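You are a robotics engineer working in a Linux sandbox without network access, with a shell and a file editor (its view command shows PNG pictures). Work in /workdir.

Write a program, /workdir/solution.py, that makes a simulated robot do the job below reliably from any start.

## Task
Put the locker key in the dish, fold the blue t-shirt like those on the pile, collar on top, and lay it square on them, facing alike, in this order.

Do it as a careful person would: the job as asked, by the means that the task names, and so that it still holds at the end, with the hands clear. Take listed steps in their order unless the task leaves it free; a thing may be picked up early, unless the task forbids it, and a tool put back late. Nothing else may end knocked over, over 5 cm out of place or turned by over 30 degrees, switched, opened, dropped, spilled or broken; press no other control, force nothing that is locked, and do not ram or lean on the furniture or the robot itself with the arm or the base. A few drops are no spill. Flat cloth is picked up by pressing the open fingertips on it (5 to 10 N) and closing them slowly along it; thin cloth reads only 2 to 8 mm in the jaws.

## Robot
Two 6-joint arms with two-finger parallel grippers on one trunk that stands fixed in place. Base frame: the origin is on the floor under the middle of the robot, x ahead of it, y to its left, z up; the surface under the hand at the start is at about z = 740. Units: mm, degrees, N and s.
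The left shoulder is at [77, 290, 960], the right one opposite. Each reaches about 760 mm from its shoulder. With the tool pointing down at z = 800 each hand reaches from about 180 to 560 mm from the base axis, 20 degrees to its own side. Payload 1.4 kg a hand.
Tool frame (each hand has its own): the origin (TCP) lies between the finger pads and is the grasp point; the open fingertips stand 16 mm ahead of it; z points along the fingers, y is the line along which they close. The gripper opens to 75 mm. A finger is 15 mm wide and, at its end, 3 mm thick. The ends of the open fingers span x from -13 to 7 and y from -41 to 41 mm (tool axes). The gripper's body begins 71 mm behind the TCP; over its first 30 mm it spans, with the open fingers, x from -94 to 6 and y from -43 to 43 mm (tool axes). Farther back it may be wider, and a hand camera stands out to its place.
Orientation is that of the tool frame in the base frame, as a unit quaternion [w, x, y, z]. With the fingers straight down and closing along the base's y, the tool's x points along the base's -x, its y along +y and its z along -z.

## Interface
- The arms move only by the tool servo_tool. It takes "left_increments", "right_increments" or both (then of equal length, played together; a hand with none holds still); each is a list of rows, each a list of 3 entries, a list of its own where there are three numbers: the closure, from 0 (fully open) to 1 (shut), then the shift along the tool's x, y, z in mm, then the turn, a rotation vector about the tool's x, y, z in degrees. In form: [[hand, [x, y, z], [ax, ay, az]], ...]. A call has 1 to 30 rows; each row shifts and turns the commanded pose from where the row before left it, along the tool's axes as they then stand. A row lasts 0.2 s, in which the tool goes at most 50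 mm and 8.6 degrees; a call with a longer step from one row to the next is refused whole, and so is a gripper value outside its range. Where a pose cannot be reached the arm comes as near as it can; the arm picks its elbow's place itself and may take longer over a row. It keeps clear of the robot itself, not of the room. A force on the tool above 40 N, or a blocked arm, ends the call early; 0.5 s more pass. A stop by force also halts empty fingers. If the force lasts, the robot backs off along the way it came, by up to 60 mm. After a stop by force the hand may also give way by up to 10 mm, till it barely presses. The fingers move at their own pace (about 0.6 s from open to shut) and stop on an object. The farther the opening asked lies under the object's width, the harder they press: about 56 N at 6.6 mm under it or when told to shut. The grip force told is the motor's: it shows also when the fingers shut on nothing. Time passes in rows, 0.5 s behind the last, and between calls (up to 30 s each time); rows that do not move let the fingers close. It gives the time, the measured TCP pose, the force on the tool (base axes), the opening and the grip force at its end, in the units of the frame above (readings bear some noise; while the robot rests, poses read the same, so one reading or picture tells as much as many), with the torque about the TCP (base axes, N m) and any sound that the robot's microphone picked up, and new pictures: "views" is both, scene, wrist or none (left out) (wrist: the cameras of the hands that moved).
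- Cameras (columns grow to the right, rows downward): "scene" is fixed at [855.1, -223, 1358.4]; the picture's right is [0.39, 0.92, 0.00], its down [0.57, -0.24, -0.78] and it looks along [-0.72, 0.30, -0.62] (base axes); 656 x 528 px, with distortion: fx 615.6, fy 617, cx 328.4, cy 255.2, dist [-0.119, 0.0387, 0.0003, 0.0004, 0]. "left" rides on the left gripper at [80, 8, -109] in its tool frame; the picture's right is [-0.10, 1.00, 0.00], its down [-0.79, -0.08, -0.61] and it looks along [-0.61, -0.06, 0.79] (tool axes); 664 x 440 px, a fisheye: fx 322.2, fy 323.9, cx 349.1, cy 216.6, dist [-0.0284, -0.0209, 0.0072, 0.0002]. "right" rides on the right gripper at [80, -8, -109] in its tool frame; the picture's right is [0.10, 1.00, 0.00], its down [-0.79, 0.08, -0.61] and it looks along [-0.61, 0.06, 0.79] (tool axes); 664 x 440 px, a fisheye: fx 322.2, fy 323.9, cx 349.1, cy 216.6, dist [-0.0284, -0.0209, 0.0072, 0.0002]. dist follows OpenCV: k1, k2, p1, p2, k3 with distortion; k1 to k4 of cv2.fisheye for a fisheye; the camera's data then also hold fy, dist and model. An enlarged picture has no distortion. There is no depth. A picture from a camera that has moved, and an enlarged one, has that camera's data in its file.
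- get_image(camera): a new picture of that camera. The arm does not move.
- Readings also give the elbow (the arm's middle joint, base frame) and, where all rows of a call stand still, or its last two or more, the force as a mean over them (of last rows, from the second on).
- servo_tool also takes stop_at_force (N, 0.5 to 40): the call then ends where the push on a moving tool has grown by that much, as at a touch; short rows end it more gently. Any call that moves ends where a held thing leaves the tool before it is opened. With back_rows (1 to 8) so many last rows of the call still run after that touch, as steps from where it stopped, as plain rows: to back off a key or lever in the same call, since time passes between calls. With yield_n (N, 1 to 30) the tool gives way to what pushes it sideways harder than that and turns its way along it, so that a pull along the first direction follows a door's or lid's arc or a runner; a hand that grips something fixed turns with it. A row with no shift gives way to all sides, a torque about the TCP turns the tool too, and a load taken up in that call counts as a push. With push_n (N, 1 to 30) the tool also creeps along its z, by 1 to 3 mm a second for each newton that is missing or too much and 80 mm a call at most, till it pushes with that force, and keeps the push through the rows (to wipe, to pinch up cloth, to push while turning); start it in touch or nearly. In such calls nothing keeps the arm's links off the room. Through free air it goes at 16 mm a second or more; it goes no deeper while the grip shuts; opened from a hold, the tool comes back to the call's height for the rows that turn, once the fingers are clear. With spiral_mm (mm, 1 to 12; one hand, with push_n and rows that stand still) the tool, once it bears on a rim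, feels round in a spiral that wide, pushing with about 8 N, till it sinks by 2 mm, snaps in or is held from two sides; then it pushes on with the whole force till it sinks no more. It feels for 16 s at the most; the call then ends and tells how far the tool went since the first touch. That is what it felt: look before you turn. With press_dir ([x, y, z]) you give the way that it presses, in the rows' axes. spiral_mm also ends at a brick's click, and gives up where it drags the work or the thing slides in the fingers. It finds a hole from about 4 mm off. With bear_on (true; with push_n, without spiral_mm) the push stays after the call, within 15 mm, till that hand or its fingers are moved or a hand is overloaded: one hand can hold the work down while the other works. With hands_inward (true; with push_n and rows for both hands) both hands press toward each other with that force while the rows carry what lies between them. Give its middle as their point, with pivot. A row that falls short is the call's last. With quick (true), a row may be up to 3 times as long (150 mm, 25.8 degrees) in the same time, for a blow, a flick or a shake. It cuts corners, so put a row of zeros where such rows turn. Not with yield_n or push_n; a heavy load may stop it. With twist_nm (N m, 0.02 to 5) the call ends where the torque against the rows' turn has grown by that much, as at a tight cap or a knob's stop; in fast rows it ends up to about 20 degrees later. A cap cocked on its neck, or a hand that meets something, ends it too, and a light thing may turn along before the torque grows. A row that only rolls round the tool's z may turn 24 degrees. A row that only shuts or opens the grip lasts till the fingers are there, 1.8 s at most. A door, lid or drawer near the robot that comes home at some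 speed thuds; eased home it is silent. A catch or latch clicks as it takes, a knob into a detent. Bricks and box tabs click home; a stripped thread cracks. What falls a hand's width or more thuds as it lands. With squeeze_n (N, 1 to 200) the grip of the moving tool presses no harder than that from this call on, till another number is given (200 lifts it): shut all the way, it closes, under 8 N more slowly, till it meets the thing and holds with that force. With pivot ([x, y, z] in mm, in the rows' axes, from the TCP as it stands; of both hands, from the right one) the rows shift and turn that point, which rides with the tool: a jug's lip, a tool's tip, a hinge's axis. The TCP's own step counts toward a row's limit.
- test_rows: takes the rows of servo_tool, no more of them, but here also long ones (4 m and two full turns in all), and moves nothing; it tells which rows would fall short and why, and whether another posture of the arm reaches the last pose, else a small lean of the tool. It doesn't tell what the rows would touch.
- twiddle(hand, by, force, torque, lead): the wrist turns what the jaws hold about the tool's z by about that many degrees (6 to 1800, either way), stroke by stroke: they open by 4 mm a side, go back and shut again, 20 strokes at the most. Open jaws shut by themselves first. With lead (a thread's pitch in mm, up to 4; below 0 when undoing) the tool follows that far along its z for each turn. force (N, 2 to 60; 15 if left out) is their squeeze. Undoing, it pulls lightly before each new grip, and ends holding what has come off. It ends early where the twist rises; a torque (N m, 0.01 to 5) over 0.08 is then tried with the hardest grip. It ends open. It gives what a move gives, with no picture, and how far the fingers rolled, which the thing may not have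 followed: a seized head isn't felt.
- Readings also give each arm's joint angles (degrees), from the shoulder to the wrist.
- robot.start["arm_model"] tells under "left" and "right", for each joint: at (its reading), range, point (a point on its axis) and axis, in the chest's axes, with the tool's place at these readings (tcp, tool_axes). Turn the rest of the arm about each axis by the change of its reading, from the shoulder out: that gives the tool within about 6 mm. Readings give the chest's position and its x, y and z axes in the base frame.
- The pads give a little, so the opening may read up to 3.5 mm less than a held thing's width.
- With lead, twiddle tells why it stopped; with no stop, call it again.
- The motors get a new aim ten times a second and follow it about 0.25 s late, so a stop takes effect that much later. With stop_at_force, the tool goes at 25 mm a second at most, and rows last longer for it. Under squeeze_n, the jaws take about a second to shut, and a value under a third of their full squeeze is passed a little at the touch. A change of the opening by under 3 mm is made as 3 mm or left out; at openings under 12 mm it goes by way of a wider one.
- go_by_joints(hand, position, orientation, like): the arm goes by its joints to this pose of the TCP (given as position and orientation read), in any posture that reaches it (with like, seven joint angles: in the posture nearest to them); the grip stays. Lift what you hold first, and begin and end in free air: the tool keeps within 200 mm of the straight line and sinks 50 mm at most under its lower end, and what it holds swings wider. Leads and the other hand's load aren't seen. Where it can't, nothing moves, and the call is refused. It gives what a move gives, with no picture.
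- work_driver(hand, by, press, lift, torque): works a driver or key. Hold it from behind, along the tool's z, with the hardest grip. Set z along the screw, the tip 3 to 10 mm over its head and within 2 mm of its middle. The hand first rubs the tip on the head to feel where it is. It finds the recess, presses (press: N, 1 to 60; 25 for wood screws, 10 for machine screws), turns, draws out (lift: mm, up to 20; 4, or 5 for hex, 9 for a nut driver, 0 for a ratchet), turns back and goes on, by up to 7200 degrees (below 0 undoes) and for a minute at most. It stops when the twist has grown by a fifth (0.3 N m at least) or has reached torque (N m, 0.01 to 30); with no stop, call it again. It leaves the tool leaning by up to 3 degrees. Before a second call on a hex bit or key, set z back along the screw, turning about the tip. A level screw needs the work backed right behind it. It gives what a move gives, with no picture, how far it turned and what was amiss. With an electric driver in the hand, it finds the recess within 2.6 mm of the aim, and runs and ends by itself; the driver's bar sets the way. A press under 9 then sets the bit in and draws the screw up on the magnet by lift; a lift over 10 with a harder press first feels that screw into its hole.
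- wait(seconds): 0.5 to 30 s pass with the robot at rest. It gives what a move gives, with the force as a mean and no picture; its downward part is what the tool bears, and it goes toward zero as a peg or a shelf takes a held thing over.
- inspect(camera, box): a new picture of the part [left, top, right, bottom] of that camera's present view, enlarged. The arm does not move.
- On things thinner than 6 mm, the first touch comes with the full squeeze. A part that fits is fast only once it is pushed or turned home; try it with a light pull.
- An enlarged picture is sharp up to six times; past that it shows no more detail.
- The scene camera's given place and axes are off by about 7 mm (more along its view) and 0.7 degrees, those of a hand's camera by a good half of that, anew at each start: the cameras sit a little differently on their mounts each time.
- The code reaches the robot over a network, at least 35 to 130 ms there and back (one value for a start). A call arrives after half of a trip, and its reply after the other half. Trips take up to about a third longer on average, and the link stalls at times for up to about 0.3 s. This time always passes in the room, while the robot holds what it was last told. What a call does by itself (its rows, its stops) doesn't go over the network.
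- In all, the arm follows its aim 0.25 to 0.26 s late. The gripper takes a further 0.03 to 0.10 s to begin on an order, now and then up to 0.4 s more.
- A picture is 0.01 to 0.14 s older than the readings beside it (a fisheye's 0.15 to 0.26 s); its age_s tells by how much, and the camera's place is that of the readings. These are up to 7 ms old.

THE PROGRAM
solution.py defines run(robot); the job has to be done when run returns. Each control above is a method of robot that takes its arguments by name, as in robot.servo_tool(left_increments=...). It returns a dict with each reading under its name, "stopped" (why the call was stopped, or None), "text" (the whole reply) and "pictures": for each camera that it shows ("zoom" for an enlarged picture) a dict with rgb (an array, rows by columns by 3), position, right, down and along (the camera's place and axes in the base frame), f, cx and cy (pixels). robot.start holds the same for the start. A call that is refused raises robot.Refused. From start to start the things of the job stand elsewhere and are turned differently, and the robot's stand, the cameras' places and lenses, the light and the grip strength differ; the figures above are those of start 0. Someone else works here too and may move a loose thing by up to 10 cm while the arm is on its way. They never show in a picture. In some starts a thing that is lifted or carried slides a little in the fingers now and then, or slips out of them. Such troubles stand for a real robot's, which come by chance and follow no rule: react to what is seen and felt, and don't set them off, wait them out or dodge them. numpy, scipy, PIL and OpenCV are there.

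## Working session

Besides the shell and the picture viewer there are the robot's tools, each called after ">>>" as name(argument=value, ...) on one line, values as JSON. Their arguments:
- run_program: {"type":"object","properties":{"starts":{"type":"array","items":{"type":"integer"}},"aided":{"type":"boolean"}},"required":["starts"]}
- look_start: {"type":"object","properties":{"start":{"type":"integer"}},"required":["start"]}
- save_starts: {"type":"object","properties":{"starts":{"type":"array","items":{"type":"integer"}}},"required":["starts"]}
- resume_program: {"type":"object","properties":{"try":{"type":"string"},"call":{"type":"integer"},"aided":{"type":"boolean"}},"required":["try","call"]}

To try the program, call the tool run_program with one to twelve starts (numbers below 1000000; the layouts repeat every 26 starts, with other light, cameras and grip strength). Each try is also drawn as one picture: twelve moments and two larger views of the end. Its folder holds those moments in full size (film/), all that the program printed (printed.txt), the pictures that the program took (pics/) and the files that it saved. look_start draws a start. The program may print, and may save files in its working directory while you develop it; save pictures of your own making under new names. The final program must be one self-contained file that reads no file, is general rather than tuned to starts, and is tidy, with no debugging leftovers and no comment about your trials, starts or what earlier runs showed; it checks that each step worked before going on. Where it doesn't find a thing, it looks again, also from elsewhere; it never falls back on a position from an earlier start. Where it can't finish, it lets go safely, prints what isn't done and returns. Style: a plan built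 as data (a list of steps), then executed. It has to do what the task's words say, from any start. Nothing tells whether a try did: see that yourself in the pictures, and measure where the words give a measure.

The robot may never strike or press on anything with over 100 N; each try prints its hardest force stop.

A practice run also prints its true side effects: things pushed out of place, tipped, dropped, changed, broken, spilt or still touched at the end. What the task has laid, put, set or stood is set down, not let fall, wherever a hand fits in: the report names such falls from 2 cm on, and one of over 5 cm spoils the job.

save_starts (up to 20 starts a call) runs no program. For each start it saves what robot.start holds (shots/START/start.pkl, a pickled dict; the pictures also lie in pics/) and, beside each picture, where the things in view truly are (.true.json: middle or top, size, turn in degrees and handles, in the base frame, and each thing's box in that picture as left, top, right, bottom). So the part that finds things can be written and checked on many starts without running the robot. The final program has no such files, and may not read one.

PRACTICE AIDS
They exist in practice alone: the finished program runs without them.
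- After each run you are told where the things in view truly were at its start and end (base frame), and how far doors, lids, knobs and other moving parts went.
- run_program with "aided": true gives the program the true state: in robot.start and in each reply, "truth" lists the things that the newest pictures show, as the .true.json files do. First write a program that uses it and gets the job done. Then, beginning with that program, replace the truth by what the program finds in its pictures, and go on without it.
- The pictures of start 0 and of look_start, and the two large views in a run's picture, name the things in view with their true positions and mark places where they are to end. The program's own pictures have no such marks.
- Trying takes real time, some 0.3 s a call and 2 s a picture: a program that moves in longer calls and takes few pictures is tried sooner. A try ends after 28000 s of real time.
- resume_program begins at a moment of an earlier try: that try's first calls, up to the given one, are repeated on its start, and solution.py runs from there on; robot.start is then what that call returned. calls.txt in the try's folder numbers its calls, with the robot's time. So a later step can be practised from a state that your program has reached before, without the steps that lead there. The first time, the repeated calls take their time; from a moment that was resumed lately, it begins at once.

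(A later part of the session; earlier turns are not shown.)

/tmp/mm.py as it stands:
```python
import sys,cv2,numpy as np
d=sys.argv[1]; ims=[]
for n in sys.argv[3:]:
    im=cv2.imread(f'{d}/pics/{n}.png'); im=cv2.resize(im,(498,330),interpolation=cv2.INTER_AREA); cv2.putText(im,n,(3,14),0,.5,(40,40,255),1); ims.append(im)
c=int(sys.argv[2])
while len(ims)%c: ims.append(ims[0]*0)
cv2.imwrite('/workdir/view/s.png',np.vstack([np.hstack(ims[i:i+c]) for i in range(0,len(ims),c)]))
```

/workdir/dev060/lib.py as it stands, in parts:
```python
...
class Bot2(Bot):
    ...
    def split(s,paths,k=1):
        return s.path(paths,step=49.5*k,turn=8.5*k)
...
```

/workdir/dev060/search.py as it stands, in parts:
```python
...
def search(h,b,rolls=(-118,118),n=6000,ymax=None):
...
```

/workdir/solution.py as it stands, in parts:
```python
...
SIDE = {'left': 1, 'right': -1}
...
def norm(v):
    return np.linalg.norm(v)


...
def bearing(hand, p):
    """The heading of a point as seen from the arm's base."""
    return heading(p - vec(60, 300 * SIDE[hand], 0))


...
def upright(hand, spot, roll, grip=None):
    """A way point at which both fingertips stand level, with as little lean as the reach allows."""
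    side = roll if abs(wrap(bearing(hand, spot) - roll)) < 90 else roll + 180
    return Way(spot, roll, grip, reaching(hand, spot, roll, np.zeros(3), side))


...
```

```bash
cd /workdir; sed -n '/def drag_pile/,/def fetch_pile/p' solution.py; cat dev/push.py
```

```text
    def drag_pile(self, push):
        """Slides the pile by pressing on its top."""
        points, headings, piles = push_path(self.pile, push, 20)
        points, headings = points + [points[-1] + 14 * toward(headings[-1])], np.r_[headings, headings[-1]]
        ways = [Way(p + (PILE_HEIGHT + 2) * Z, bearing('right', p), 1.) for p in points]
        forces = [5.3 * toward(a) - 6 * Z for a in headings]
        self.arms.move(right=[raised(ways[0], 130), raised(ways[0], 45), raised(ways[0], 22, step=15)])
        self.arms.shove('right', [raised(ways[0], k) for k in (14, 7, 0, 0, 0, 0, 0)] + ways + ways[-1:] * 4,
                        downward(0, 0, 0, 1.5, 3, 4.5, 6) + forces + forces[-1:] + downward(4.8, 2.4, 0))
        self.arms.move(right=raised(ways[-1], 130))
        return push, piles[-1]

    def push_pile(self, pushes):
        """Slides the pile by its side, with the fingertips just over the table, by the first push that has room."""
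        arms = self.arms
        for push in pushes:
            ways, room = side_push(self.pile, push)
            if room > -4 and arms.clear(right=[raised(ways[0], 160), ways[0], ways[-1]]):
                break
        else:
            raise Trouble('the hand cannot get at the pile')
        _, headings, piles = push_path(self.pile, push, 22)
        table, felt = raised(ways[0], -PUSH_HEIGHT), 4.
        arms.move(right=[raised(table, 170), raised(table, 70), raised(table, 24, step=20)])
        if table.tip[0] > self.front + 20:      # a light touch tells the table's true height
            arms.shove('right', [raised(table, k) for k in (15, 8, 3, 0, 0, 0)], downward(0, 0, 0, 1.5, 3, 4.5))
            felt = np.clip(arms.tip('right')[2] - table.tip[2], -7, 9)
        with contextlib.suppress(Trouble):      # a push that is stopped short is made up for by the next
            arms.creep('right', *(raised(w, felt) for w in ways))
        end = arms.way['right']
        end = end._replace(tip=end.tip - .7 * STAND_OFF * toward(headings[-1]) + 14 * Z, step=20)
        arms.move(right=[end, raised(end, 170, step=47)])
        return push, piles[-1]

    def slide_pile(self, goal, leftmost, tolerance):
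        """Slides the pile, a push at a time, until it is seen at the goal within so many mm and degrees."""
        in_vain = []

        def off(pile, other):
            return max(norm(pile.at - other.at) / tolerance[0], abs(pile.angle - other.angle) / tolerance[1])
        for count in range(10):
            if off(self.pile, goal) < 1 + .08 * count:
                return
            was = self.pile
            pushes = next_pushes(was, goal, min(self.front + 90, goal.at[0]), leftmost, not self.laid, in_vain)
            if not pushes:
                break
            push, expected = self.push_pile(pushes) if self.laid else self.drag_pile(pushes[0])
            self.see_pile(expected)
            if off(self.pile, was) < .25 * off(expected, was):
                in_vain.append(push)
        if off(self.pile, goal) > 2.2:
            raise Trouble('the pile does not come where it should')

    def fetch_pile(self):


# ---------------------------------------------------------------- sliding the pile (points as complex numbers)
FRICTION_RADIUS = 120.      # of the pile on the table
TOP_LEVER = .5              # pressing on top draws the middle of the friction toward the fingers
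SWERVE = 14.                # mm for each radian by which a pile that turns rolls off the fingertips
STAND_OFF = 40.             # from the pile, where the fingers come down for a push
PUSH_HEIGHT = 8.            # of the fingertips over the table, so that they meet the lowest shirt
HAND_HULL = np.array([(x, y * (3 + 22 * t), 16 - 87 * t)
                      for t in (0, .3, .5, .75, 1) for x in (7, -13 - 65 * t) for y in (-1, 1)]
                     + [(x, y * 50, -71) for x in (-94, 6) for y in (-1, 1)]
                     + [(x, y * 28, z) for x, z in ((58, -90), (102, -90), (102, -130)) for y in (-1, 1)])
Push = namedtuple('Push', 'point way lever amount')


def flat(p):
    return p[0] + 1j * p[1]


def slid(push):
    """How the pile's middle shifts, in the pile's own axes, and how it turns under (arrays of) pushes."""
    turn = push.amount * push.lever * (np.conj(push.point) * push.way).imag / FRICTION_RADIUS ** 2
    return (1 - push.lever) * push.point * (1 - np.exp(1j * turn)) \
        + push.way * push.amount * np.exp(.5j * turn) * np.sinc(turn / 2 / np.pi), turn


def next_pushes(pile, goal, nearest, leftmost, from_top, in_vain):
    """Worthwhile pushes by the right hand, ranked by how well they and up to two more bring the pile to the goal.

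    Where a push was in vain, that spot is left out and the pushes on its side go deeper.
    """
    a, b = LENGTH / 2, WIDTH / 2
    rim = [(-a + 1j * y, np.exp(1j * slant)) for y in np.linspace(35 - b, b - 35, 5) for slant in (-.35, 0, .35)] \
        + [(x + side * b - 3j, -side) for side in (1j, -1j) for x in np.linspace(48 - a, a - 82, 7)]
    spots = [(point, way, 1.) for point, way in rim if all(point != push.point for push in in_vain)]
    if from_top:
        spots = [(x, np.exp(1j * np.radians(k)), TOP_LEVER) for x in (50 - a, 0, a - 65) for k in range(0, 360, 15)]
    amounts = np.geomspace(12, 230 if from_top else 130, 10 if from_top else 14)
    pushes = Push(*(np.array(c) for c in zip(*[(*s, d) for s in spots for d in amounts])))
    shift, turn = slid(pushes)
    shift = shift + (not from_top) * 1j * pushes.way * turn * SWERVE
    base, corners = flat((60, -300)), [x * a + 1j * y * b for x in (-1, 1) for y in (-1, 1)]

    def missed_by(at, angle):     # no push on its side brings the pile back from too far ahead
        return np.hypot(abs(at - flat(goal.at)), (130 if from_top else 80) * (angle - np.radians(goal.angle))) \
            + (not from_top) * np.maximum(at.real - goal.at[0], 0)

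    def outcome(at, angle, effort):
        at, angle, effort = at[:, None], angle[:, None], effort[:, None]
        axis, end, end_axis = np.exp(1j * angle), at + np.exp(1j * angle) * shift, np.exp(1j * (angle + turn))
        bad = (end.real < nearest) | (abs(turn) > (.9 if from_top else .6)) \
            | (np.max([(end + end_axis * c).imag for c in corners], 0) > leftmost)
        for middle, ax in ((at, axis), (end, end_axis)):    # pushing toward the arm's base, the hand has less reach
            arm = middle + ax * pushes.point - base
            inward = (not from_top) * abs(np.angle(ax * pushes.way / arm, deg=True))
            bad = bad | (abs(arm) > np.minimum(660, 884 - 2.6 * inward)) \
                | ((arm - (not from_top) * STAND_OFF * ax * pushes.way).real < 200)
        miss = missed_by(end, angle + turn)
        return end, angle + turn, effort + 5 + .04 * pushes.amount + .1 * miss + 1e3 * bad, miss

    states, first = (vec(1) * flat(pile.at), np.radians([pile.angle]), vec(0)), None
    best, idle = np.full(len(shift), np.inf), missed_by(*states[:2])[0]
    for _ in range(3):
        *states, miss = outcome(*states)
        cost = states[2] + miss
        first = np.broadcast_to(np.arange(len(shift)) if first is None else first[:, None], cost.shape)
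        np.minimum.at(best, first, cost)
        keep = np.argsort(cost, None)[:900]
        states, first = [s.ravel()[keep] for s in states], first.ravel()[keep]
    ranked = [Push(*(c[k] for c in pushes)) for k in np.argsort(best)[:30] if best[k] < idle + 4]
    return [p._replace(amount=p.amount + 10 * sum(abs(p.way - v.way) < 1 for v in in_vain)) for p in ranked]


def push_path(pile, push, pitch):
    """The places that the fingertips pass, the heading of the push at each, and the pile as it then stands."""
    axis = np.exp(1j * np.radians(pile.angle))
    shift, turn = slid(push)
    rows = int(max(push.amount, abs(shift + (np.exp(1j * turn) - 1) * push.point)) / pitch) + 2
    shift, turn = slid(push._replace(amount=np.linspace(0, push.amount, rows)))
    points = flat(pile.at) + axis * (shift + np.exp(1j * turn) * push.point)
    piles = [pile._replace(at=level(pile.at + vec(s.real, s.imag, 0)), angle=pile.angle + np.degrees(t))
             for s, t in zip(axis * shift, turn)]
    return [vec(p.real, p.imag, TABLE) for p in points], pile.angle + np.degrees(np.angle(push.way) + turn), piles


def room_for_hand(pile, way):
    """How far the hand stays from a shirt that lies on the pile while the fingertips touch the pile."""
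    p, R = tool_pose(way.tip, way.roll, way.lean)
    u, v, h = ((p + HAND_HULL @ R.T - pile.at) @ rot(Z, pile.angle)).T
    aside = np.maximum(abs(u) - LENGTH / 2, abs(v) - WIDTH / 2)
    room = np.maximum(aside - aside[:4].min(), h - 85)[4:] * 30 / h[4:].clip(30, 50)
    return min(room.min(), 2 * (h[4:].min() - 20), 9 * inverse('right', p, R)[1] - 18)


def side_push(pile, push):
    """Way points for a push on the side of the pile, in the hand's roomiest pose, and that room."""
    points, headings, piles = push_path(pile, push, 22)

    def way(k, roll, lean):
        ahead, roll = toward(headings[k]), roll + headings[k] - headings.mean()
        tip = points[k] + (PUSH_HEIGHT + 4) * Z - 6 * ahead
        return Way(tip, roll, 1., reaching('right', tip, roll, lean * ahead, spare=11.))

    def room(pose):
        return min(room_for_hand(piles[k], way(k, *pose)) for k in (0, -1))
    pose = max(itertools.product(span(bearing('right', points[len(points) // 2]), 100, 10), (8, 14, 20)),
               key=lambda pose: min(room(pose), 8) - .3 * pose[1])
    ways = [way(k, *pose) for k in range(len(points))]
    return [ways[0]._replace(tip=ways[0].tip - k * STAND_OFF * toward(headings[0])) for k in (1, .5)] + ways, room(pose)
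```

```bash
cd /workdir; python3 /tmp/mm.py runs/064_start1385 3 106_right 123_right 135_right 151_right 160_right 179_right 193_right 203_right 220_right; cp view/s.png view/a.png; python3 /tmp/mm.py runs/064_start1381 3 006_left 007_left 015_left 017_left 025_left 031_left; cp view/s.png view/b.png
```

```text
(no output)
```

View /workdir/view/a.png

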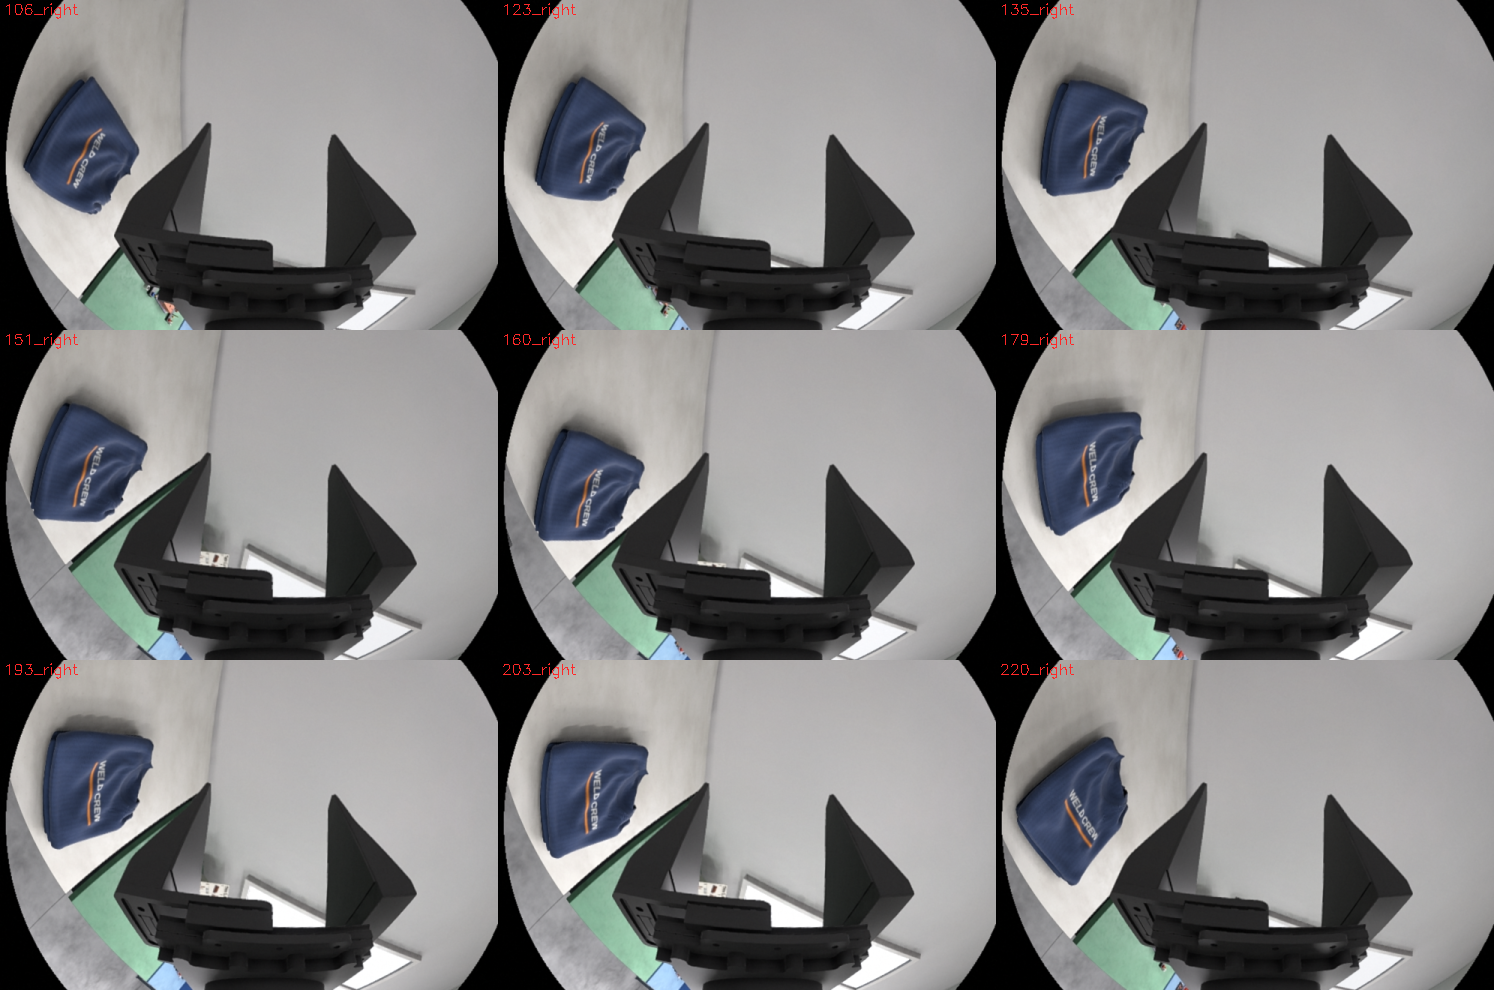

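View /workdir/view/b.png

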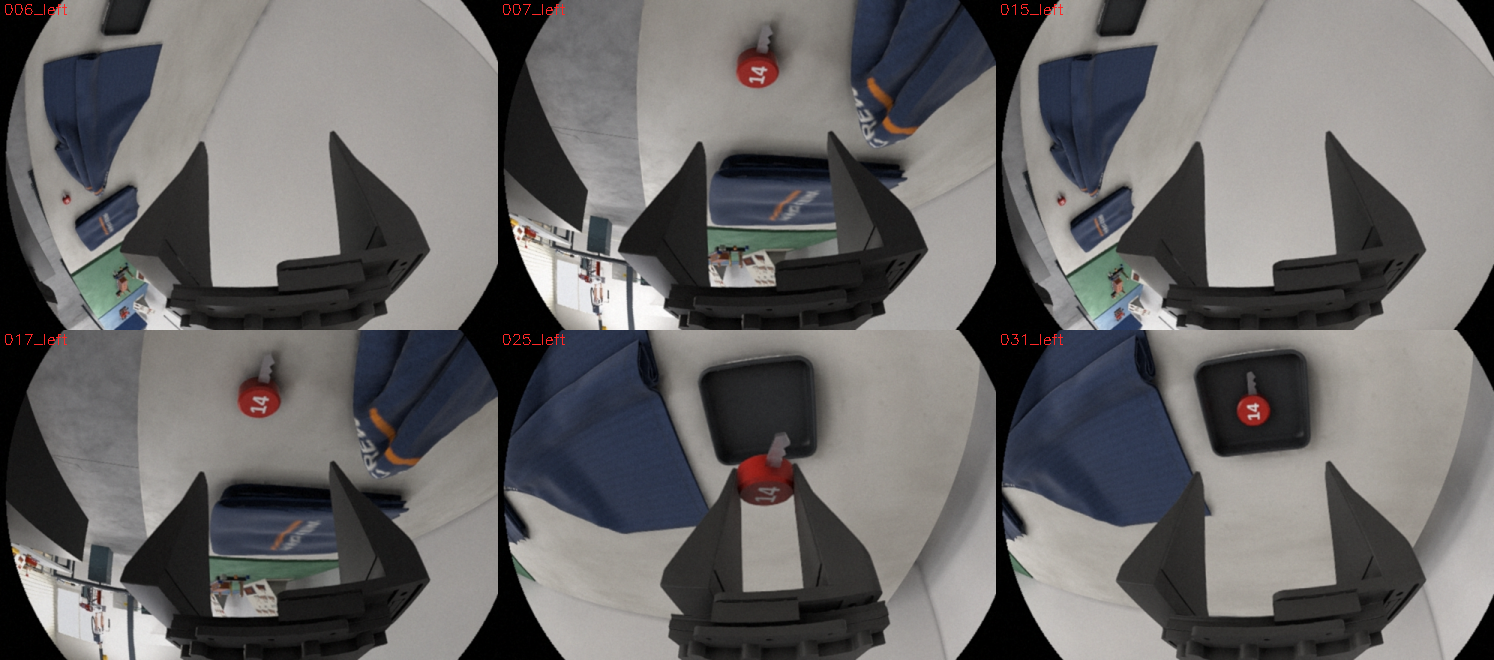

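```bash
cd /workdir; sed -n '/^def free_spot/,/^def /p' solution.py; python3 - <<'E'
import glob,re,numpy as np,importlib.util
sp=importlib.util.spec_from_file_location('s','solution.py');S=importlib.util.module_from_spec(sp);sp.loader.exec_module(S)
rows=[]
for f in sorted(glob.glob('runs/0[3-6]*/dbg.txt')):
    L=open(f).read().split('\n')
    for i,l in enumerate(L):
        if l.startswith('key ['):
            k=np.array([float(x) for x in re.findall(r'-?[\d.]+',l)])
            nxt=L[i+1:i+9]
            m=re.search(r'\| l \[ *(-?\d+) +(-?\d+) +(-?\d+)',nxt[0])
            if not m: continue
            hand='left' if int(m[3])<820 else 'right'
            tr=[x for x in nxt if x.startswith('TROUBLE')]
            b=S.bearing(hand,k[:3]); w=S.upright(hand,k[:3]-2*S.Z,b)
            rows.append((hand,np.hypot(k[0]-60,k[1]-300*S.SIDE[hand]),S.norm(w.lean),f[5:19],tr[0][8:70] if tr else ''))
for h in ('left','right'):
    R=[r for r in rows if r[0]==h]
    print(h,len(R))
    for a in range(0,44,4):
        q=[r for r in R if a<=r[2]<a+4]
        if q: print('  lean',a,len(q),'reach',round(np.mean([r[1] for r in q])),'troubles',sum(bool(r[4]) for r in q))
for r in rows:
    if r[4]: print(r[0],round(r[1]),round(r[2]),r[3],r[4])
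E
```

```text
def free_spot(views, front):
    """A bare place on the table that both hands reach."""
    cloth = Map(views)
    room = cv2.distanceTransform((cloth.value < 0).astype('u1'), cv2.DIST_L2, 3) * cloth.PITCH
    free = cloth.points[(room > 52) & (cloth.points[..., 0] > front + 42) & (cloth.points[..., 1] < 100)]
    if not len(free):
        raise Trouble('there is no bare place to pass the key')
    return level(free[np.argmin(np.linalg.norm(free - vec(60, 300, TABLE), axis=1))])


def find_key(views):
left 184
  lean 0 82 reach 443 troubles 0
  lean 4 6 reach 498 troubles 0
  lean 8 11 reach 523 troubles 1
  lean 12 20 reach 533 troubles 0
  lean 16 34 reach 551 troubles 2
  lean 20 14 reach 569 troubles 0
  lean 24 16 reach 582 troubles 1
  lean 28 1 reach 597 troubles 0
right 68
  lean 0 68 reach 301 troubles 0
left 544 16 057_start1296/ the arm stopped: stopped in row 3 (left hand): the force on th
left 544 16 057_start1296/ the arm stopped: stopped in row 3 (left hand): the force on th
left 519 10 063_start1367/ the key is not in the fingers
left 582 24 063_start1369/ the arm stopped: stopped in row 3 (left hand): the held thing 
```

>>> run_program(starts=[1388,1389,1390,1391,1392,1393,1394,1395,1396,1397,1398,1399])

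```text
start 1388: the program ran to its end; ended at 396 s after 150 calls; force stops 0; side effects: none; picture: runs/065_start1388/film.png
truly, at the start (base frame, mm): locker key middle [404.0, -329.0, 748.0], turned 101.0 degrees; dish top [443.0, 231.0, 744.0], turned -91.0 degrees; blue t-shirt middle [517.0, -134.0, 755.0], its own corners (two of the hem, then the upper outer ends) [[698.0, 154.0, 742.0], [337.0, 126.0, 742.0], [422.0, -138.0, 741.0], [611.0, -119.0, 741.0]], the middle of its top edge [503.0, -221.0, 772.0], 39% lying open; dish middle [443.0, 231.0, 752.0], turned -91.0 degrees; folded blue t-shirt middle [556.0, -585.0, 769.0], turned -98.0 degrees; folded blue t-shirt middle [570.0, -596.0, 749.0], turned -101.0 degrees
truly, at the end (base frame, mm): locker key middle [450.0, 241.0, 752.0], turned -143.0 degrees; dish top [447.0, 243.0, 744.0], turned -89.0 degrees; blue t-shirt middle [555.0, -591.0, 791.0], its own corners (two of the hem, then the upper outer ends) [[716.0, -580.0, 781.0], [656.0, -680.0, 781.0], [609.0, -579.0, 784.0], [604.0, -632.0, 780.0]], the middle of its top edge [725.0, -631.0, 781.0], 29% lying open
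Done.

start 1389: the program ran to its end; ended at 438 s after 168 calls; force stops 0; side effects: none; picture: runs/065_start1389/film.png
truly, at the start (base frame, mm): locker key middle [320.0, -144.0, 748.0], turned 106.0 degrees; dish top [393.0, 340.0, 744.0], turned -109.0 degrees; blue t-shirt middle [467.0, -34.0, 755.0], its own corners (two of the hem, then the upper outer ends) [[648.0, 254.0, 742.0], [287.0, 226.0, 742.0], [372.0, -38.0, 741.0], [561.0, -19.0, 741.0]], the middle of its top edge [453.0, -121.0, 772.0], 39% lying open; dish middle [393.0, 340.0, 752.0], turned -109.0 degrees
truly, at the end (base frame, mm): locker key middle [386.0, 342.0, 752.0], turned 171.0 degrees; dish top [392.0, 345.0, 744.0], turned -110.0 degrees; blue t-shirt middle [504.0, -499.0, 792.0], its own corners (two of the hem, then the upper outer ends) [[639.0, -487.0, 781.0], [627.0, -545.0, 781.0], [543.0, -447.0, 793.0], [572.0, -532.0, 781.0]], the middle of its top edge [691.0, -488.0, 781.0], 29% lying open
Done.

start 1390: the program ran to its end; ended at 400 s after 150 calls; force stops 0; side effects: none; picture: runs/065_start1390/film.png
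truly, at the start (base frame, mm): locker key middle [392.0, -179.0, 748.0], turned 34.0 degrees; dish top [454.0, 433.0, 744.0], turned -121.0 degrees; blue t-shirt middle [517.0, 16.0, 755.0], its own corners (two of the hem, then the upper outer ends) [[698.0, 304.0, 742.0], [337.0, 276.0, 742.0], [422.0, 12.0, 741.0], [611.0, 31.0, 741.0]], the middle of its top edge [503.0, -71.0, 772.0], 39% lying open; folded blue t-shirt middle [514.0, -426.0, 769.0], turned -82.0 degrees; folded blue t-shirt middle [530.0, -423.0, 749.0], turned -84.0 degrees; dish middle [454.0, 433.0, 752.0], turned -121.0 degrees
truly, at the end (base frame, mm): locker key middle [451.0, 443.0, 752.0], turned 66.0 degrees; dish top [455.0, 441.0, 744.0], turned -123.0 degrees; blue t-shirt middle [474.0, -420.0, 794.0], its own corners (two of the hem, then the upper outer ends) [[578.0, -453.0, 789.0], [597.0, -448.0, 783.0], [512.0, -362.0, 795.0], [556.0, -475.0, 789.0]], the middle of its top edge [664.0, -430.0, 781.0], 28% lying open
Done.

start 1391: the program ran to its end; ended at 397 s after 159 calls; force stops 0; side effects: none; picture: runs/065_start1391/film.png
truly, at the start (base frame, mm): locker key middle [300.0, -273.0, 748.0], turned 57.0 degrees; dish top [384.0, 335.0, 744.0], turned -73.0 degrees; blue t-shirt middle [467.0, -34.0, 755.0], its own corners (two of the hem, then the upper outer ends) [[648.0, 254.0, 742.0], [287.0, 226.0, 742.0], [372.0, -38.0, 741.0], [561.0, -19.0, 741.0]], the middle of its top edge [453.0, -121.0, 772.0], 39% lying open; dish middle [384.0, 335.0, 752.0], turned -73.0 degrees
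truly, at the end (base frame, mm): locker key middle [384.0, 343.0, 752.0], turned 151.0 degrees; dish top [387.0, 342.0, 744.0], turned -73.0 degrees; blue t-shirt middle [538.0, -489.0, 794.0], its own corners (two of the hem, then the upper outer ends) [[632.0, -496.0, 781.0], [634.0, -517.0, 787.0], [607.0, -435.0, 789.0], [614.0, -493.0, 786.0]], the middle of its top edge [730.0, -505.0, 784.0], 29% lying open
Done.

start 1392: the program ran to its end; ended at 374 s after 143 calls; force stops 0; side effects: none; picture: runs/065_start1392/film.png
truly, at the start (base frame, mm): locker key middle [284.0, -292.0, 748.0], turned 101.0 degrees; dish top [279.0, 343.0, 744.0], turned -88.0 degrees; blue t-shirt middle [417.0, -84.0, 755.0], its own corners (two of the hem, then the upper outer ends) [[598.0, 204.0, 742.0], [237.0, 176.0, 742.0], [322.0, -88.0, 741.0], [511.0, -69.0, 741.0]], the middle of its top edge [403.0, -171.0, 772.0], 39% lying open; dish middle [279.0, 343.0, 752.0], turned -88.0 degrees
truly, at the end (base frame, mm): locker key middle [273.0, 345.0, 752.0], turned -123.0 degrees; dish top [276.0, 346.0, 744.0], turned -89.0 degrees; blue t-shirt middle [487.0, -517.0, 791.0], its own corners (two of the hem, then the upper outer ends) [[644.0, -498.0, 781.0], [607.0, -619.0, 781.0], [549.0, -493.0, 784.0], [519.0, -546.0, 780.0]], the middle of its top edge [658.0, -570.0, 781.0], 29% lying open
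Done.

start 1393: the program ran to its end; ended at 399 s after 150 calls; force stops 0; side effects: none; picture: runs/065_start1393/film.png
truly, at the start (base frame, mm): locker key middle [269.0, -183.0, 748.0], turned 41.0 degrees; dish top [319.0, 377.0, 744.0], turned -122.0 degrees; blue t-shirt middle [417.0, 16.0, 755.0], its own corners (two of the hem, then the upper outer ends) [[598.0, 304.0, 742.0], [237.0, 276.0, 742.0], [322.0, 12.0, 741.0], [511.0, 31.0, 741.0]], the middle of its top edge [403.0, -71.0, 772.0], 39% lying open; dish middle [319.0, 377.0, 752.0], turned -122.0 degrees
truly, at the end (base frame, mm): locker key middle [310.0, 378.0, 752.0], turned 150.0 degrees; dish top [318.0, 383.0, 744.0], turned -123.0 degrees; blue t-shirt middle [462.0, -421.0, 792.0], its own corners (two of the hem, then the upper outer ends) [[589.0, -353.0, 781.0], [600.0, -439.0, 781.0], [483.0, -373.0, 794.0], [524.0, -446.0, 780.0]], the middle of its top edge [613.0, -385.0, 781.0], 28% lying open
Done.

start 1394: the program ran to its end; ended at 502 s after 195 calls; force stops 0; side effects: none; picture: runs/065_start1394/film.png
truly, at the start (base frame, mm): locker key middle [367.0, -302.0, 748.0], turned 67.0 degrees; dish top [380.0, 266.0, 744.0], turned -117.0 degrees; blue t-shirt middle [467.0, -84.0, 755.0], its own corners (two of the hem, then the upper outer ends) [[648.0, 204.0, 742.0], [287.0, 176.0, 742.0], [372.0, -88.0, 741.0], [561.0, -69.0, 741.0]], the middle of its top edge [453.0, -171.0, 772.0], 39% lying open; dish middle [380.0, 266.0, 752.0], turned -117.0 degrees
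truly, at the end (base frame, mm): locker key middle [374.0, 271.0, 752.0], turned 140.0 degrees; dish top [380.0, 271.0, 744.0], turned -120.0 degrees; blue t-shirt middle [445.0, -524.0, 794.0], its own corners (two of the hem, then the upper outer ends) [[524.0, -545.0, 797.0], [540.0, -565.0, 789.0], [503.0, -475.0, 791.0], [529.0, -547.0, 789.0]], the middle of its top edge [644.0, -552.0, 781.0], 29% lying open
Done.

start 1395: the program ran to its end; ended at 340 s after 129 calls; force stops 0; side effects: none; picture: runs/065_start1395/film.png
truly, at the start (base frame, mm): locker key middle [405.0, -176.0, 748.0], turned 88.0 degrees; dish top [511.0, 437.0, 744.0], turned -70.0 degrees; blue t-shirt middle [517.0, 16.0, 755.0], its own corners (two of the hem, then the upper outer ends) [[698.0, 304.0, 742.0], [337.0, 276.0, 742.0], [422.0, 12.0, 741.0], [611.0, 31.0, 741.0]], the middle of its top edge [503.0, -71.0, 772.0], 39% lying open; dish middle [511.0, 437.0, 752.0], turned -70.0 degrees; folded blue t-shirt middle [590.0, -420.0, 769.0], turned -92.0 degrees; folded blue t-shirt middle [607.0, -430.0, 749.0], turned -94.0 degrees
truly, at the end (base frame, mm): locker key middle [509.0, 431.0, 752.0], turned -178.0 degrees; dish top [515.0, 443.0, 744.0], turned -68.0 degrees; blue t-shirt middle [597.0, -406.0, 791.0], its own corners (two of the hem, then the upper outer ends) [[756.0, -343.0, 781.0], [734.0, -484.0, 781.0], [656.0, -368.0, 788.0], [626.0, -425.0, 780.0]], the middle of its top edge [770.0, -420.0, 782.0], 29% lying open
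Done.

start 1396: the program ran to its end; ended at 422 s after 159 calls; force stops 1, the hardest at 40 N; side effects: none; picture: runs/065_start1396/film.png
truly, at the start (base frame, mm): locker key middle [302.0, -183.0, 748.0], turned 50.0 degrees; dish top [321.0, 424.0, 744.0], turned -95.0 degrees; blue t-shirt middle [467.0, 16.0, 755.0], its own corners (two of the hem, then the upper outer ends) [[648.0, 304.0, 742.0], [287.0, 276.0, 742.0], [372.0, 12.0, 741.0], [561.0, 31.0, 741.0]], the middle of its top edge [453.0, -71.0, 772.0], 39% lying open; dish middle [321.0, 424.0, 752.0], turned -95.0 degrees; folded blue t-shirt middle [555.0, -393.0, 769.0], turned -90.0 degrees; folded blue t-shirt middle [573.0, -401.0, 749.0], turned -92.0 degrees
truly, at the end (base frame, mm): locker key middle [317.0, 423.0, 752.0], turned 158.0 degrees; dish top [322.0, 427.0, 744.0], turned -97.0 degrees; blue t-shirt middle [539.0, -397.0, 790.0], its own corners (two of the hem, then the upper outer ends) [[675.0, -355.0, 781.0], [662.0, -466.0, 781.0], [588.0, -364.0, 791.0], [593.0, -425.0, 780.0]], the middle of its top edge [724.0, -412.0, 781.0], 31% lying open
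Done.

start 1397: the program ran to its end; ended at 399 s after 146 calls; force stops 0; side effects: none; picture: runs/065_start1397/film.png
truly, at the start (base frame, mm): locker key middle [304.0, -68.0, 748.0], turned 62.0 degrees; dish top [342.0, 449.0, 744.0], turned -121.0 degrees; blue t-shirt middle [467.0, 66.0, 755.0], its own corners (two of the hem, then the upper outer ends) [[648.0, 354.0, 742.0], [287.0, 326.0, 742.0], [372.0, 62.0, 741.0], [561.0, 81.0, 741.0]], the middle of its top edge [453.0, -21.0, 772.0], 39% lying open; dish middle [342.0, 449.0, 752.0], turned -121.0 degrees
truly, at the end (base frame, mm): locker key middle [338.0, 446.0, 752.0], turned 171.0 degrees; dish top [337.0, 448.0, 744.0], turned -121.0 degrees; blue t-shirt middle [461.0, -405.0, 790.0], its own corners (two of the hem, then the upper outer ends) [[563.0, -396.0, 783.0], [578.0, -495.0, 782.0], [495.0, -380.0, 793.0], [533.0, -444.0, 780.0]], the middle of its top edge [657.0, -424.0, 781.0], 31% lying open
Done.

start 1398: the program ran to its end; ended at 378 s after 139 calls; force stops 0; side effects: none; picture: runs/065_start1398/film.png
truly, at the start (base frame, mm): locker key middle [343.0, -171.0, 748.0], turned 64.0 degrees; dish top [427.0, 377.0, 744.0], turned -120.0 degrees; blue t-shirt middle [517.0, 16.0, 755.0], its own corners (two of the hem, then the upper outer ends) [[698.0, 304.0, 742.0], [337.0, 276.0, 742.0], [422.0, 12.0, 741.0], [611.0, 31.0, 741.0]], the middle of its top edge [503.0, -71.0, 772.0], 39% lying open; dish middle [427.0, 377.0, 752.0], turned -120.0 degrees; folded blue t-shirt middle [553.0, -434.0, 769.0], turned -80.0 degrees; folded blue t-shirt middle [569.0, -429.0, 749.0], turned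 -83.0 degrees
truly, at the end (base frame, mm): locker key middle [428.0, 395.0, 752.0], turned 152.0 degrees; dish top [427.0, 391.0, 744.0], turned -118.0 degrees; blue t-shirt middle [529.0, -415.0, 791.0], its own corners (two of the hem, then the upper outer ends) [[684.0, -357.0, 781.0], [666.0, -481.0, 781.0], [589.0, -374.0, 788.0], [565.0, -450.0, 780.0]], the middle of its top edge [705.0, -411.0, 781.0], 29% lying open
Done.

start 1399: the program ran to its end; ended at 453 s after 183 calls; force stops 0; side effects: none; picture: runs/065_start1399/film.png
truly, at the start (base frame, mm): locker key middle [289.0, -116.0, 748.0], turned 91.0 degrees; dish top [354.0, 405.0, 744.0], turned -62.0 degrees; blue t-shirt middle [417.0, 16.0, 755.0], its own corners (two of the hem, then the upper outer ends) [[598.0, 304.0, 742.0], [237.0, 276.0, 742.0], [322.0, 12.0, 741.0], [511.0, 31.0, 741.0]], the middle of its top edge [403.0, -71.0, 772.0], 39% lying open; dish middle [354.0, 405.0, 752.0], turned -62.0 degrees
truly, at the end (base frame, mm): locker key middle [348.0, 409.0, 752.0], turned 169.0 degrees; dish top [352.0, 409.0, 744.0], turned -66.0 degrees; blue t-shirt middle [394.0, -427.0, 791.0], its own corners (two of the hem, then the upper outer ends) [[554.0, -414.0, 781.0], [536.0, -514.0, 781.0], [426.0, -391.0, 791.0], [434.0, -464.0, 780.0]], the middle of its top edge [574.0, -445.0, 781.0], 28% lying open
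Done.
```

```bash
cd /workdir; python3 dev/judge.py 065; cat dev/judge.py dev/un.py
```

```text
1388 pile [-239 -143  171  200] laid [-176 -156  193  159] at56 [-187 -151  166  149] stripe [ 7. -3.] -6.3
1389 pile [-239 -142  166  200] laid [-175 -146  187  150] at56 [-186 -142  160  140] stripe [ 3. -7.] -2.6
1390 pile [-239 -143  166  200] laid [-176 -143  195  145] at56 [-186 -142  168  134] stripe [14.  5.] -6.5
1391 pile [-239 -148  168  200] laid [-174 -148  177  157] at56 [-185 -146  150  146] stripe [ 18. -10.] -6.3
1392 pile [-239 -147  166  200] laid [-176 -148  193  173] at56 [-187 -147  166  160] stripe [ 5. -5.] -2.8
1393 pile [-239 -145  167  200] laid [-176 -146  193  161] at56 [-187 -144  165  149] stripe [ 8. -2.] 0.3
1394 pile [-239 -152  164  200] laid [-185 -152  196  151] at56 [-196 -149  169  140] stripe [ 20. -12.] -8.3
1395 pile [-239 -141  170  200] laid [-176 -149  185  167] at56 [-188 -146  158  155] stripe [  2. -12.] 4.4
1396 pile [-239 -144  170  200] laid [-175 -158  197  163] at56 [-186 -154  169  152] stripe [ -1. -10.] -1.3
1397 pile [-239 -144  168  200] laid [-186 -151  183  167] at56 [-197 -149  156  156] stripe [ 6. -0.] -0.9
1398 pile [-239 -140  167  200] laid [-175 -143  181  164] at56 [-186 -141  154  152] stripe [-1. -3.] 1.4
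1399 pile [-239 -168  166  200] laid [-190 -169  193  161] at56 [-201 -165  165  149] stripe [-1. -6.] -5.4
import sys; sys.path.insert(0,'/workdir/dev')
from un import *
def frame(w,fit,z,half=(240,200)):
    x,y=np.meshgrid(np.arange(half[0],-half[0],-1.),np.arange(half[1],-half[1],-1.),indexing='ij')
    return fit.at+x[...,None]*toward(fit.angle)+y[...,None]*toward(fit.angle+90)+z*Z
def edges(w,fit,z):
    m=w.sample(w.cloth().astype('f4'),frame(w,fit,z))>.5
    m=cv2.morphologyEx(m.astype('u1'),cv2.MORPH_CLOSE,np.ones((25,25)))
    m=blobs(cv2.morphologyEx(m,cv2.MORPH_OPEN,np.ones((3,3))))[0]; i,k=np.nonzero(m); x,y=240-i,200-k
    return np.array([x.min(),y.min(),x.max(),y.max()])
A=[];B=[];lab=[]
for d in runs(sys.argv[1]):
    N=names(d); R=[n for n in N if 'right' in n]; tips={n:reply(d,n)['tip'] for n in N}
    over=[n for n in R if tips[n][2]>1290 and abs(tips[n][0]-345)<30]
    lay=[n for n in N if 'left' in n and tips[n][1]<-100 and tips[n][2]<850 and n[:3]>over[1][:3]][-1]
    before=[n for n in over if n[:3]<lay[:3]][-1]; after=[n for n in over if n[:3]>lay[:3]]
    w0,w1,w2=view(d,before),view(d,after[0]),view(d,after[-1])
    s=find_stripe([w0],vec(480,-310,740),-62,39); pile=Fit(placed(s,47,0),s.angle,1)
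    s1=find_stripe([w1],s.at,s.angle,66); s2=max((find_stripe([w2],vec(470,y,740),0,66,60) or Fit(0,0,0) for y in (-400,-550)),key=lambda f:f.score)
    lab_=Fit((pile.at-s1.at)@rot(Z,s1.angle),pile.angle-s1.angle,1); p2=Fit(placed(s2,*lab_.at[:2]),s2.angle+lab_.angle,1)
    e0=edges(w0,pile,30); e1=edges(w1,pile,30); e2=edges(w1,pile,56)
    print(d[-4:],'pile',e0,'laid',e1,'at56',e2,'stripe',((s1.at-s.at)@rot(Z,s.angle))[:2].round(),round(s1.angle-s.angle,1))
    for w,f,L in ((w1,pile,A),(w2,p2,B)):
        im=w.sample(gam(w.rgb),frame(w,f,58)); cv2.rectangle(im,(200-136,240-176),(200+136,240+176),(0,255,0),1); L.append(im)
    lab.append(d[-4:])
sheet(A,6,280,lab); os.rename('/workdir/view/s.png','/workdir/view/s1.png'); sheet(B,6,280,lab)
a,b=cv2.imread('/workdir/view/s1.png'),cv2.imread('/workdir/view/s.png'); cv2.imwrite('/workdir/view/s.png',np.vstack([a,b]))
import sys,json,os; sys.path.insert(0,'/workdir/dev')
from o import *
CAM={'left':(vec(80,8,-109),np.c_[[-.10,1,0],[-.79,-.08,-.61],[-.61,-.06,.79]]),'right':(vec(80,-8,-109),np.c_[[.10,1,0],[-.79,.08,-.61],[-.61,.06,.79]])}
def reply(d,name,gap=75.):
    h=name.split('_')[1]; c=json.load(open(f'{d}/pics/{name}.json')); c['rgb']=cv2.imread(f'{d}/pics/{name}.png')[...,::-1].copy()
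    A=np.c_[c['right'],c['down'],c['along']]; u,_,v=np.linalg.svd(A@CAM[h][1].T); R=u@v
    p=np.array(c['position'])-R@CAM[h][0]; q=inverse(h,p,R)[0]
    return {'pictures':{h:c},h+'_joint angles':np.insert(q,2,0),h+'_finger_gap':gap,'tip':p+12*R[:,2]}
def names(d,h=''): return sorted(os.path.basename(f)[:-4] for f in glob.glob(f'{d}/pics/*{h}.png') if 'scene' not in f and 'zoom' not in f)
def offsets(d):
    f=d+'/off.pkl'
    if not os.path.exists(f): pickle.dump(calibrate([View(reply(d,n),n.split('_')[1]) for n in names(d)[:8]]),open(f,'wb'))
    return pickle.load(open(f,'rb'))
def view(d,n,gap=75.): h=n.split('_')[1]; return View(reply(d,n,gap),h,offsets(d)[h])
```

View /workdir/view/s.png

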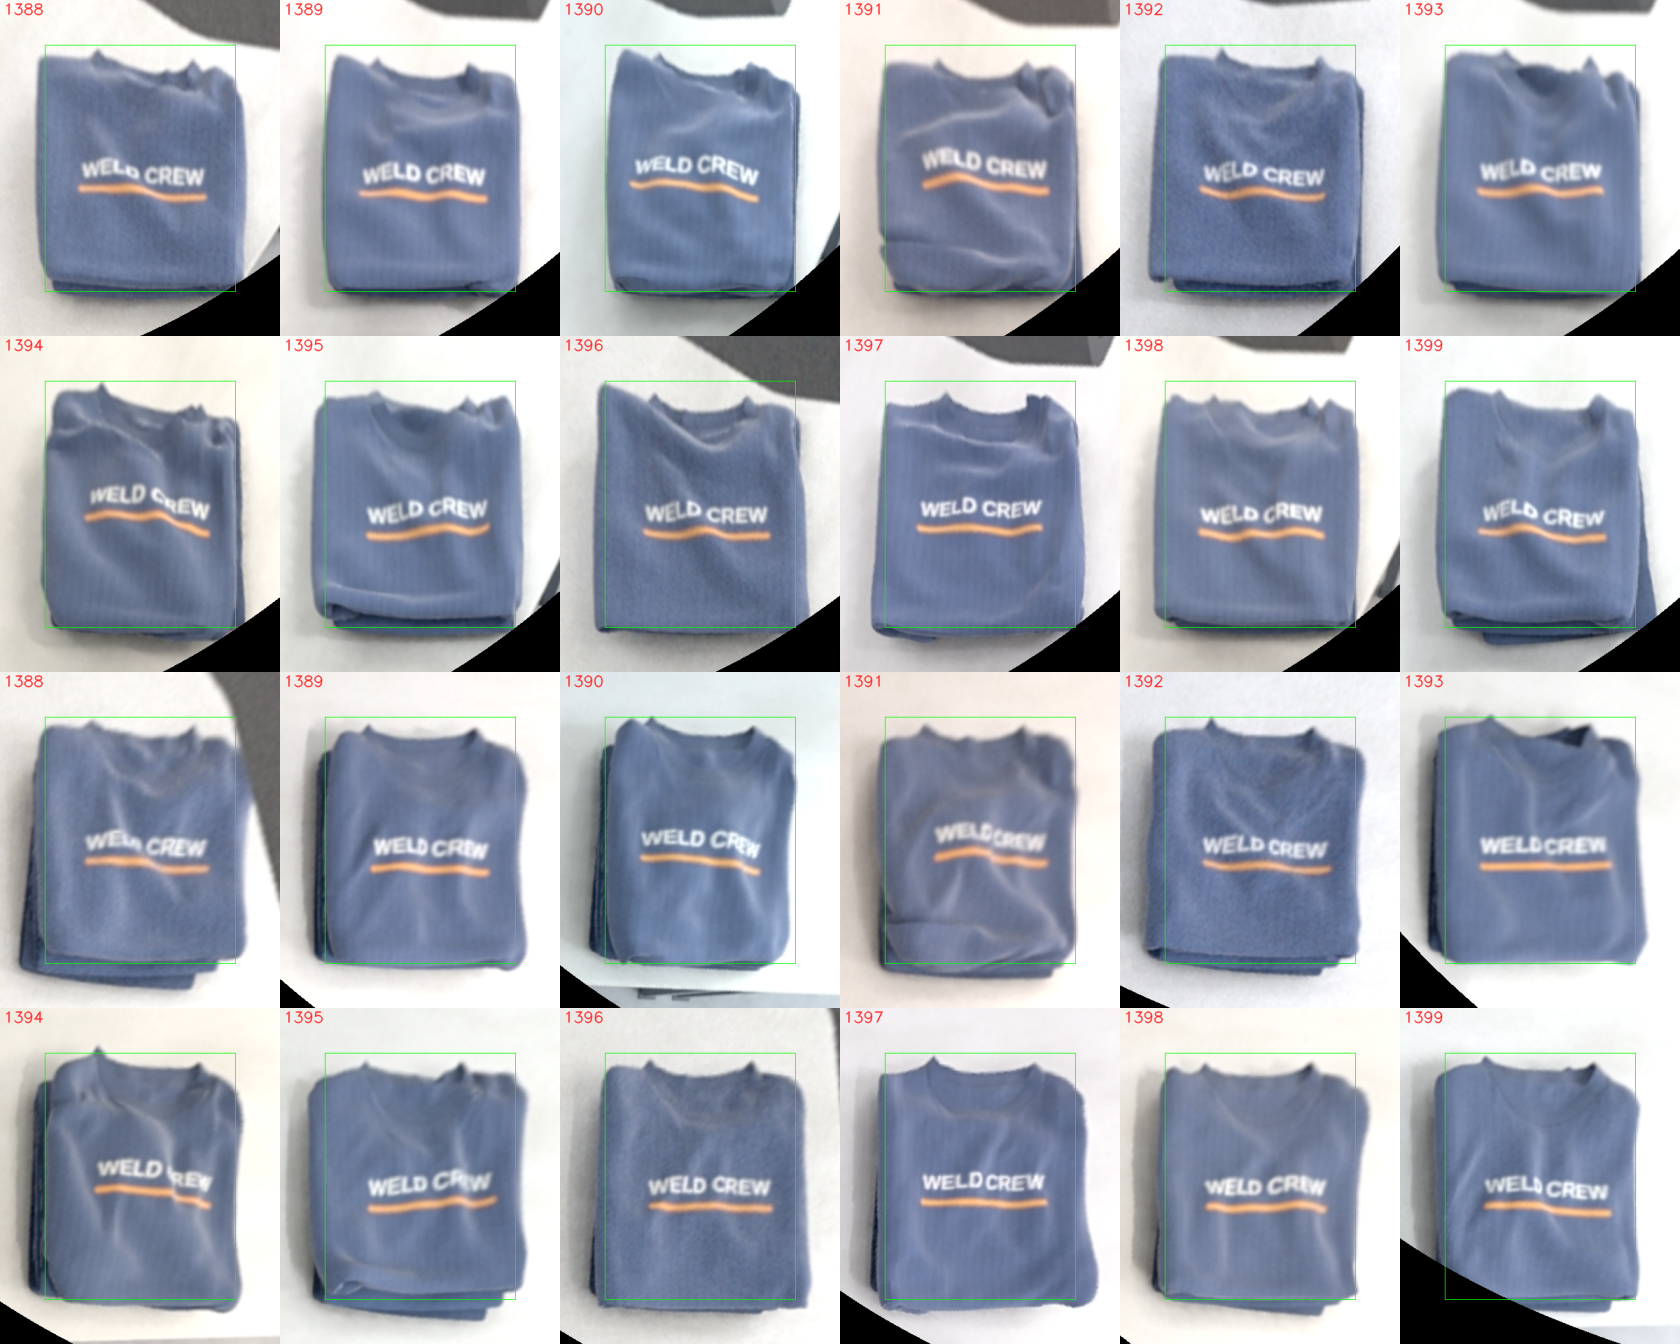

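```bash
cd /workdir; ls runs/065_start1391 runs/065_start1391/film; cat /tmp/cl.py; ls runs/065_start1391/pics | grep png | tr '\n' ' '; echo; ls runs/065_start1394/pics | grep png | tr '\n' ' '
```

```text
runs/065_start1391:
calls.txt
film
film.png
off.pkl
pics
printed.txt
solution.py

runs/065_start1391/film:
00_0s.png
01_28s.png
02_48s.png
03_72s.png
04_90s.png
05_121s.png
06_146s.png
07_185s.png
08_220s.png
09_279s.png
10_326s.png
11_397s.png
import sys; sys.path.insert(0,'/workdir/dev')
from un import *
ims=[];lab=[]
for d in runs(sys.argv[1]):
    fs=sorted(glob.glob(d+'/film/*.png'))
    N=names(d); R=[n for n in N if 'right' in n]; tips={n:reply(d,n)['tip'] for n in N}
    over=[n for n in R if tips[n][2]>1290 and abs(tips[n][0]-345)<30]
    lay=[n for n in N if 'left' in n and tips[n][1]<-100 and tips[n][2]<850 and n[:3]>over[1][:3]]
    after=[n for n in over if n[:3]>lay[-1][:3]]
    ims.append(gam(view(d,lay[-1]).rgb)); lab.append(d[-4:])
    for n in after[0],after[-1]:
        w=view(d,n); m=blobs(cv2.dilate((w.stripe()&(w.free>0)).astype('u1'),np.ones((5,5))))
        s=max((find_stripe([w],vec(470,y,740),0,66,60) or Fit(0,0,0) for y in (-350,-550)),key=lambda f:f.score)
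        c=placed(s,47,0)+60*Z; z=unit(c-w.at); x=unit(np.cross(z,Z)); y=np.cross(z,x)
        U,V=np.meshgrid(np.linspace(-290,290,664),np.linspace(-192,192,440)); ims.append(w.sample(gam(w.rgb),c+U[...,None]*x+V[...,None]*y)); lab.append(n)
sheet(ims,3,500,lab)
000_left.png 000_right.png 000_scene.png 001_left.png 001_right.png 002_left.png 002_right.png 004_left.png 004_right.png 006_left.png 006_right.png 007_right.png 018_right.png 020_left.png 028_left.png 034_left.png 042_left.png 044_right.png 052_left.png 065_right.png 071_right.png 076_right.png 082_right.png 087_right.png 089_left.png 089_right.png 098_right.png 100_right.png 102_left.png 104_left.png 104_right.png 105_left.png 105_right.png 116_left.png 119_right.png 124_right.png 125_right.png 127_right.png 146_right.png 162_right.png 175_right.png 187_right.png 189_left.png 196_left.png 
000_left.png 000_right.png 000_scene.png 001_left.png 001_right.png 002_left.png 002_right.png 004_left.png 004_right.png 006_left.png 006_right.png 007_right.png 019_right.png 020_left.png 028_left.png 034_left.png 042_left.png 045_right.png 053_left.png 066_right.png 072_right.png 077_right.png 083_right.png 084_left.png 084_right.png 094_right.png 095_right.png 098_left.png 099_left.png 099_right.png 100_left.png 100_right.png 113_left.png 122_right.png 127_right.png 128_right.png 129_right.png 145_right.png 160_right.png 177_right.png 190_right.png 202_right.png 214_right.png 227_right.png 229_left.png 236_left.png 
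```

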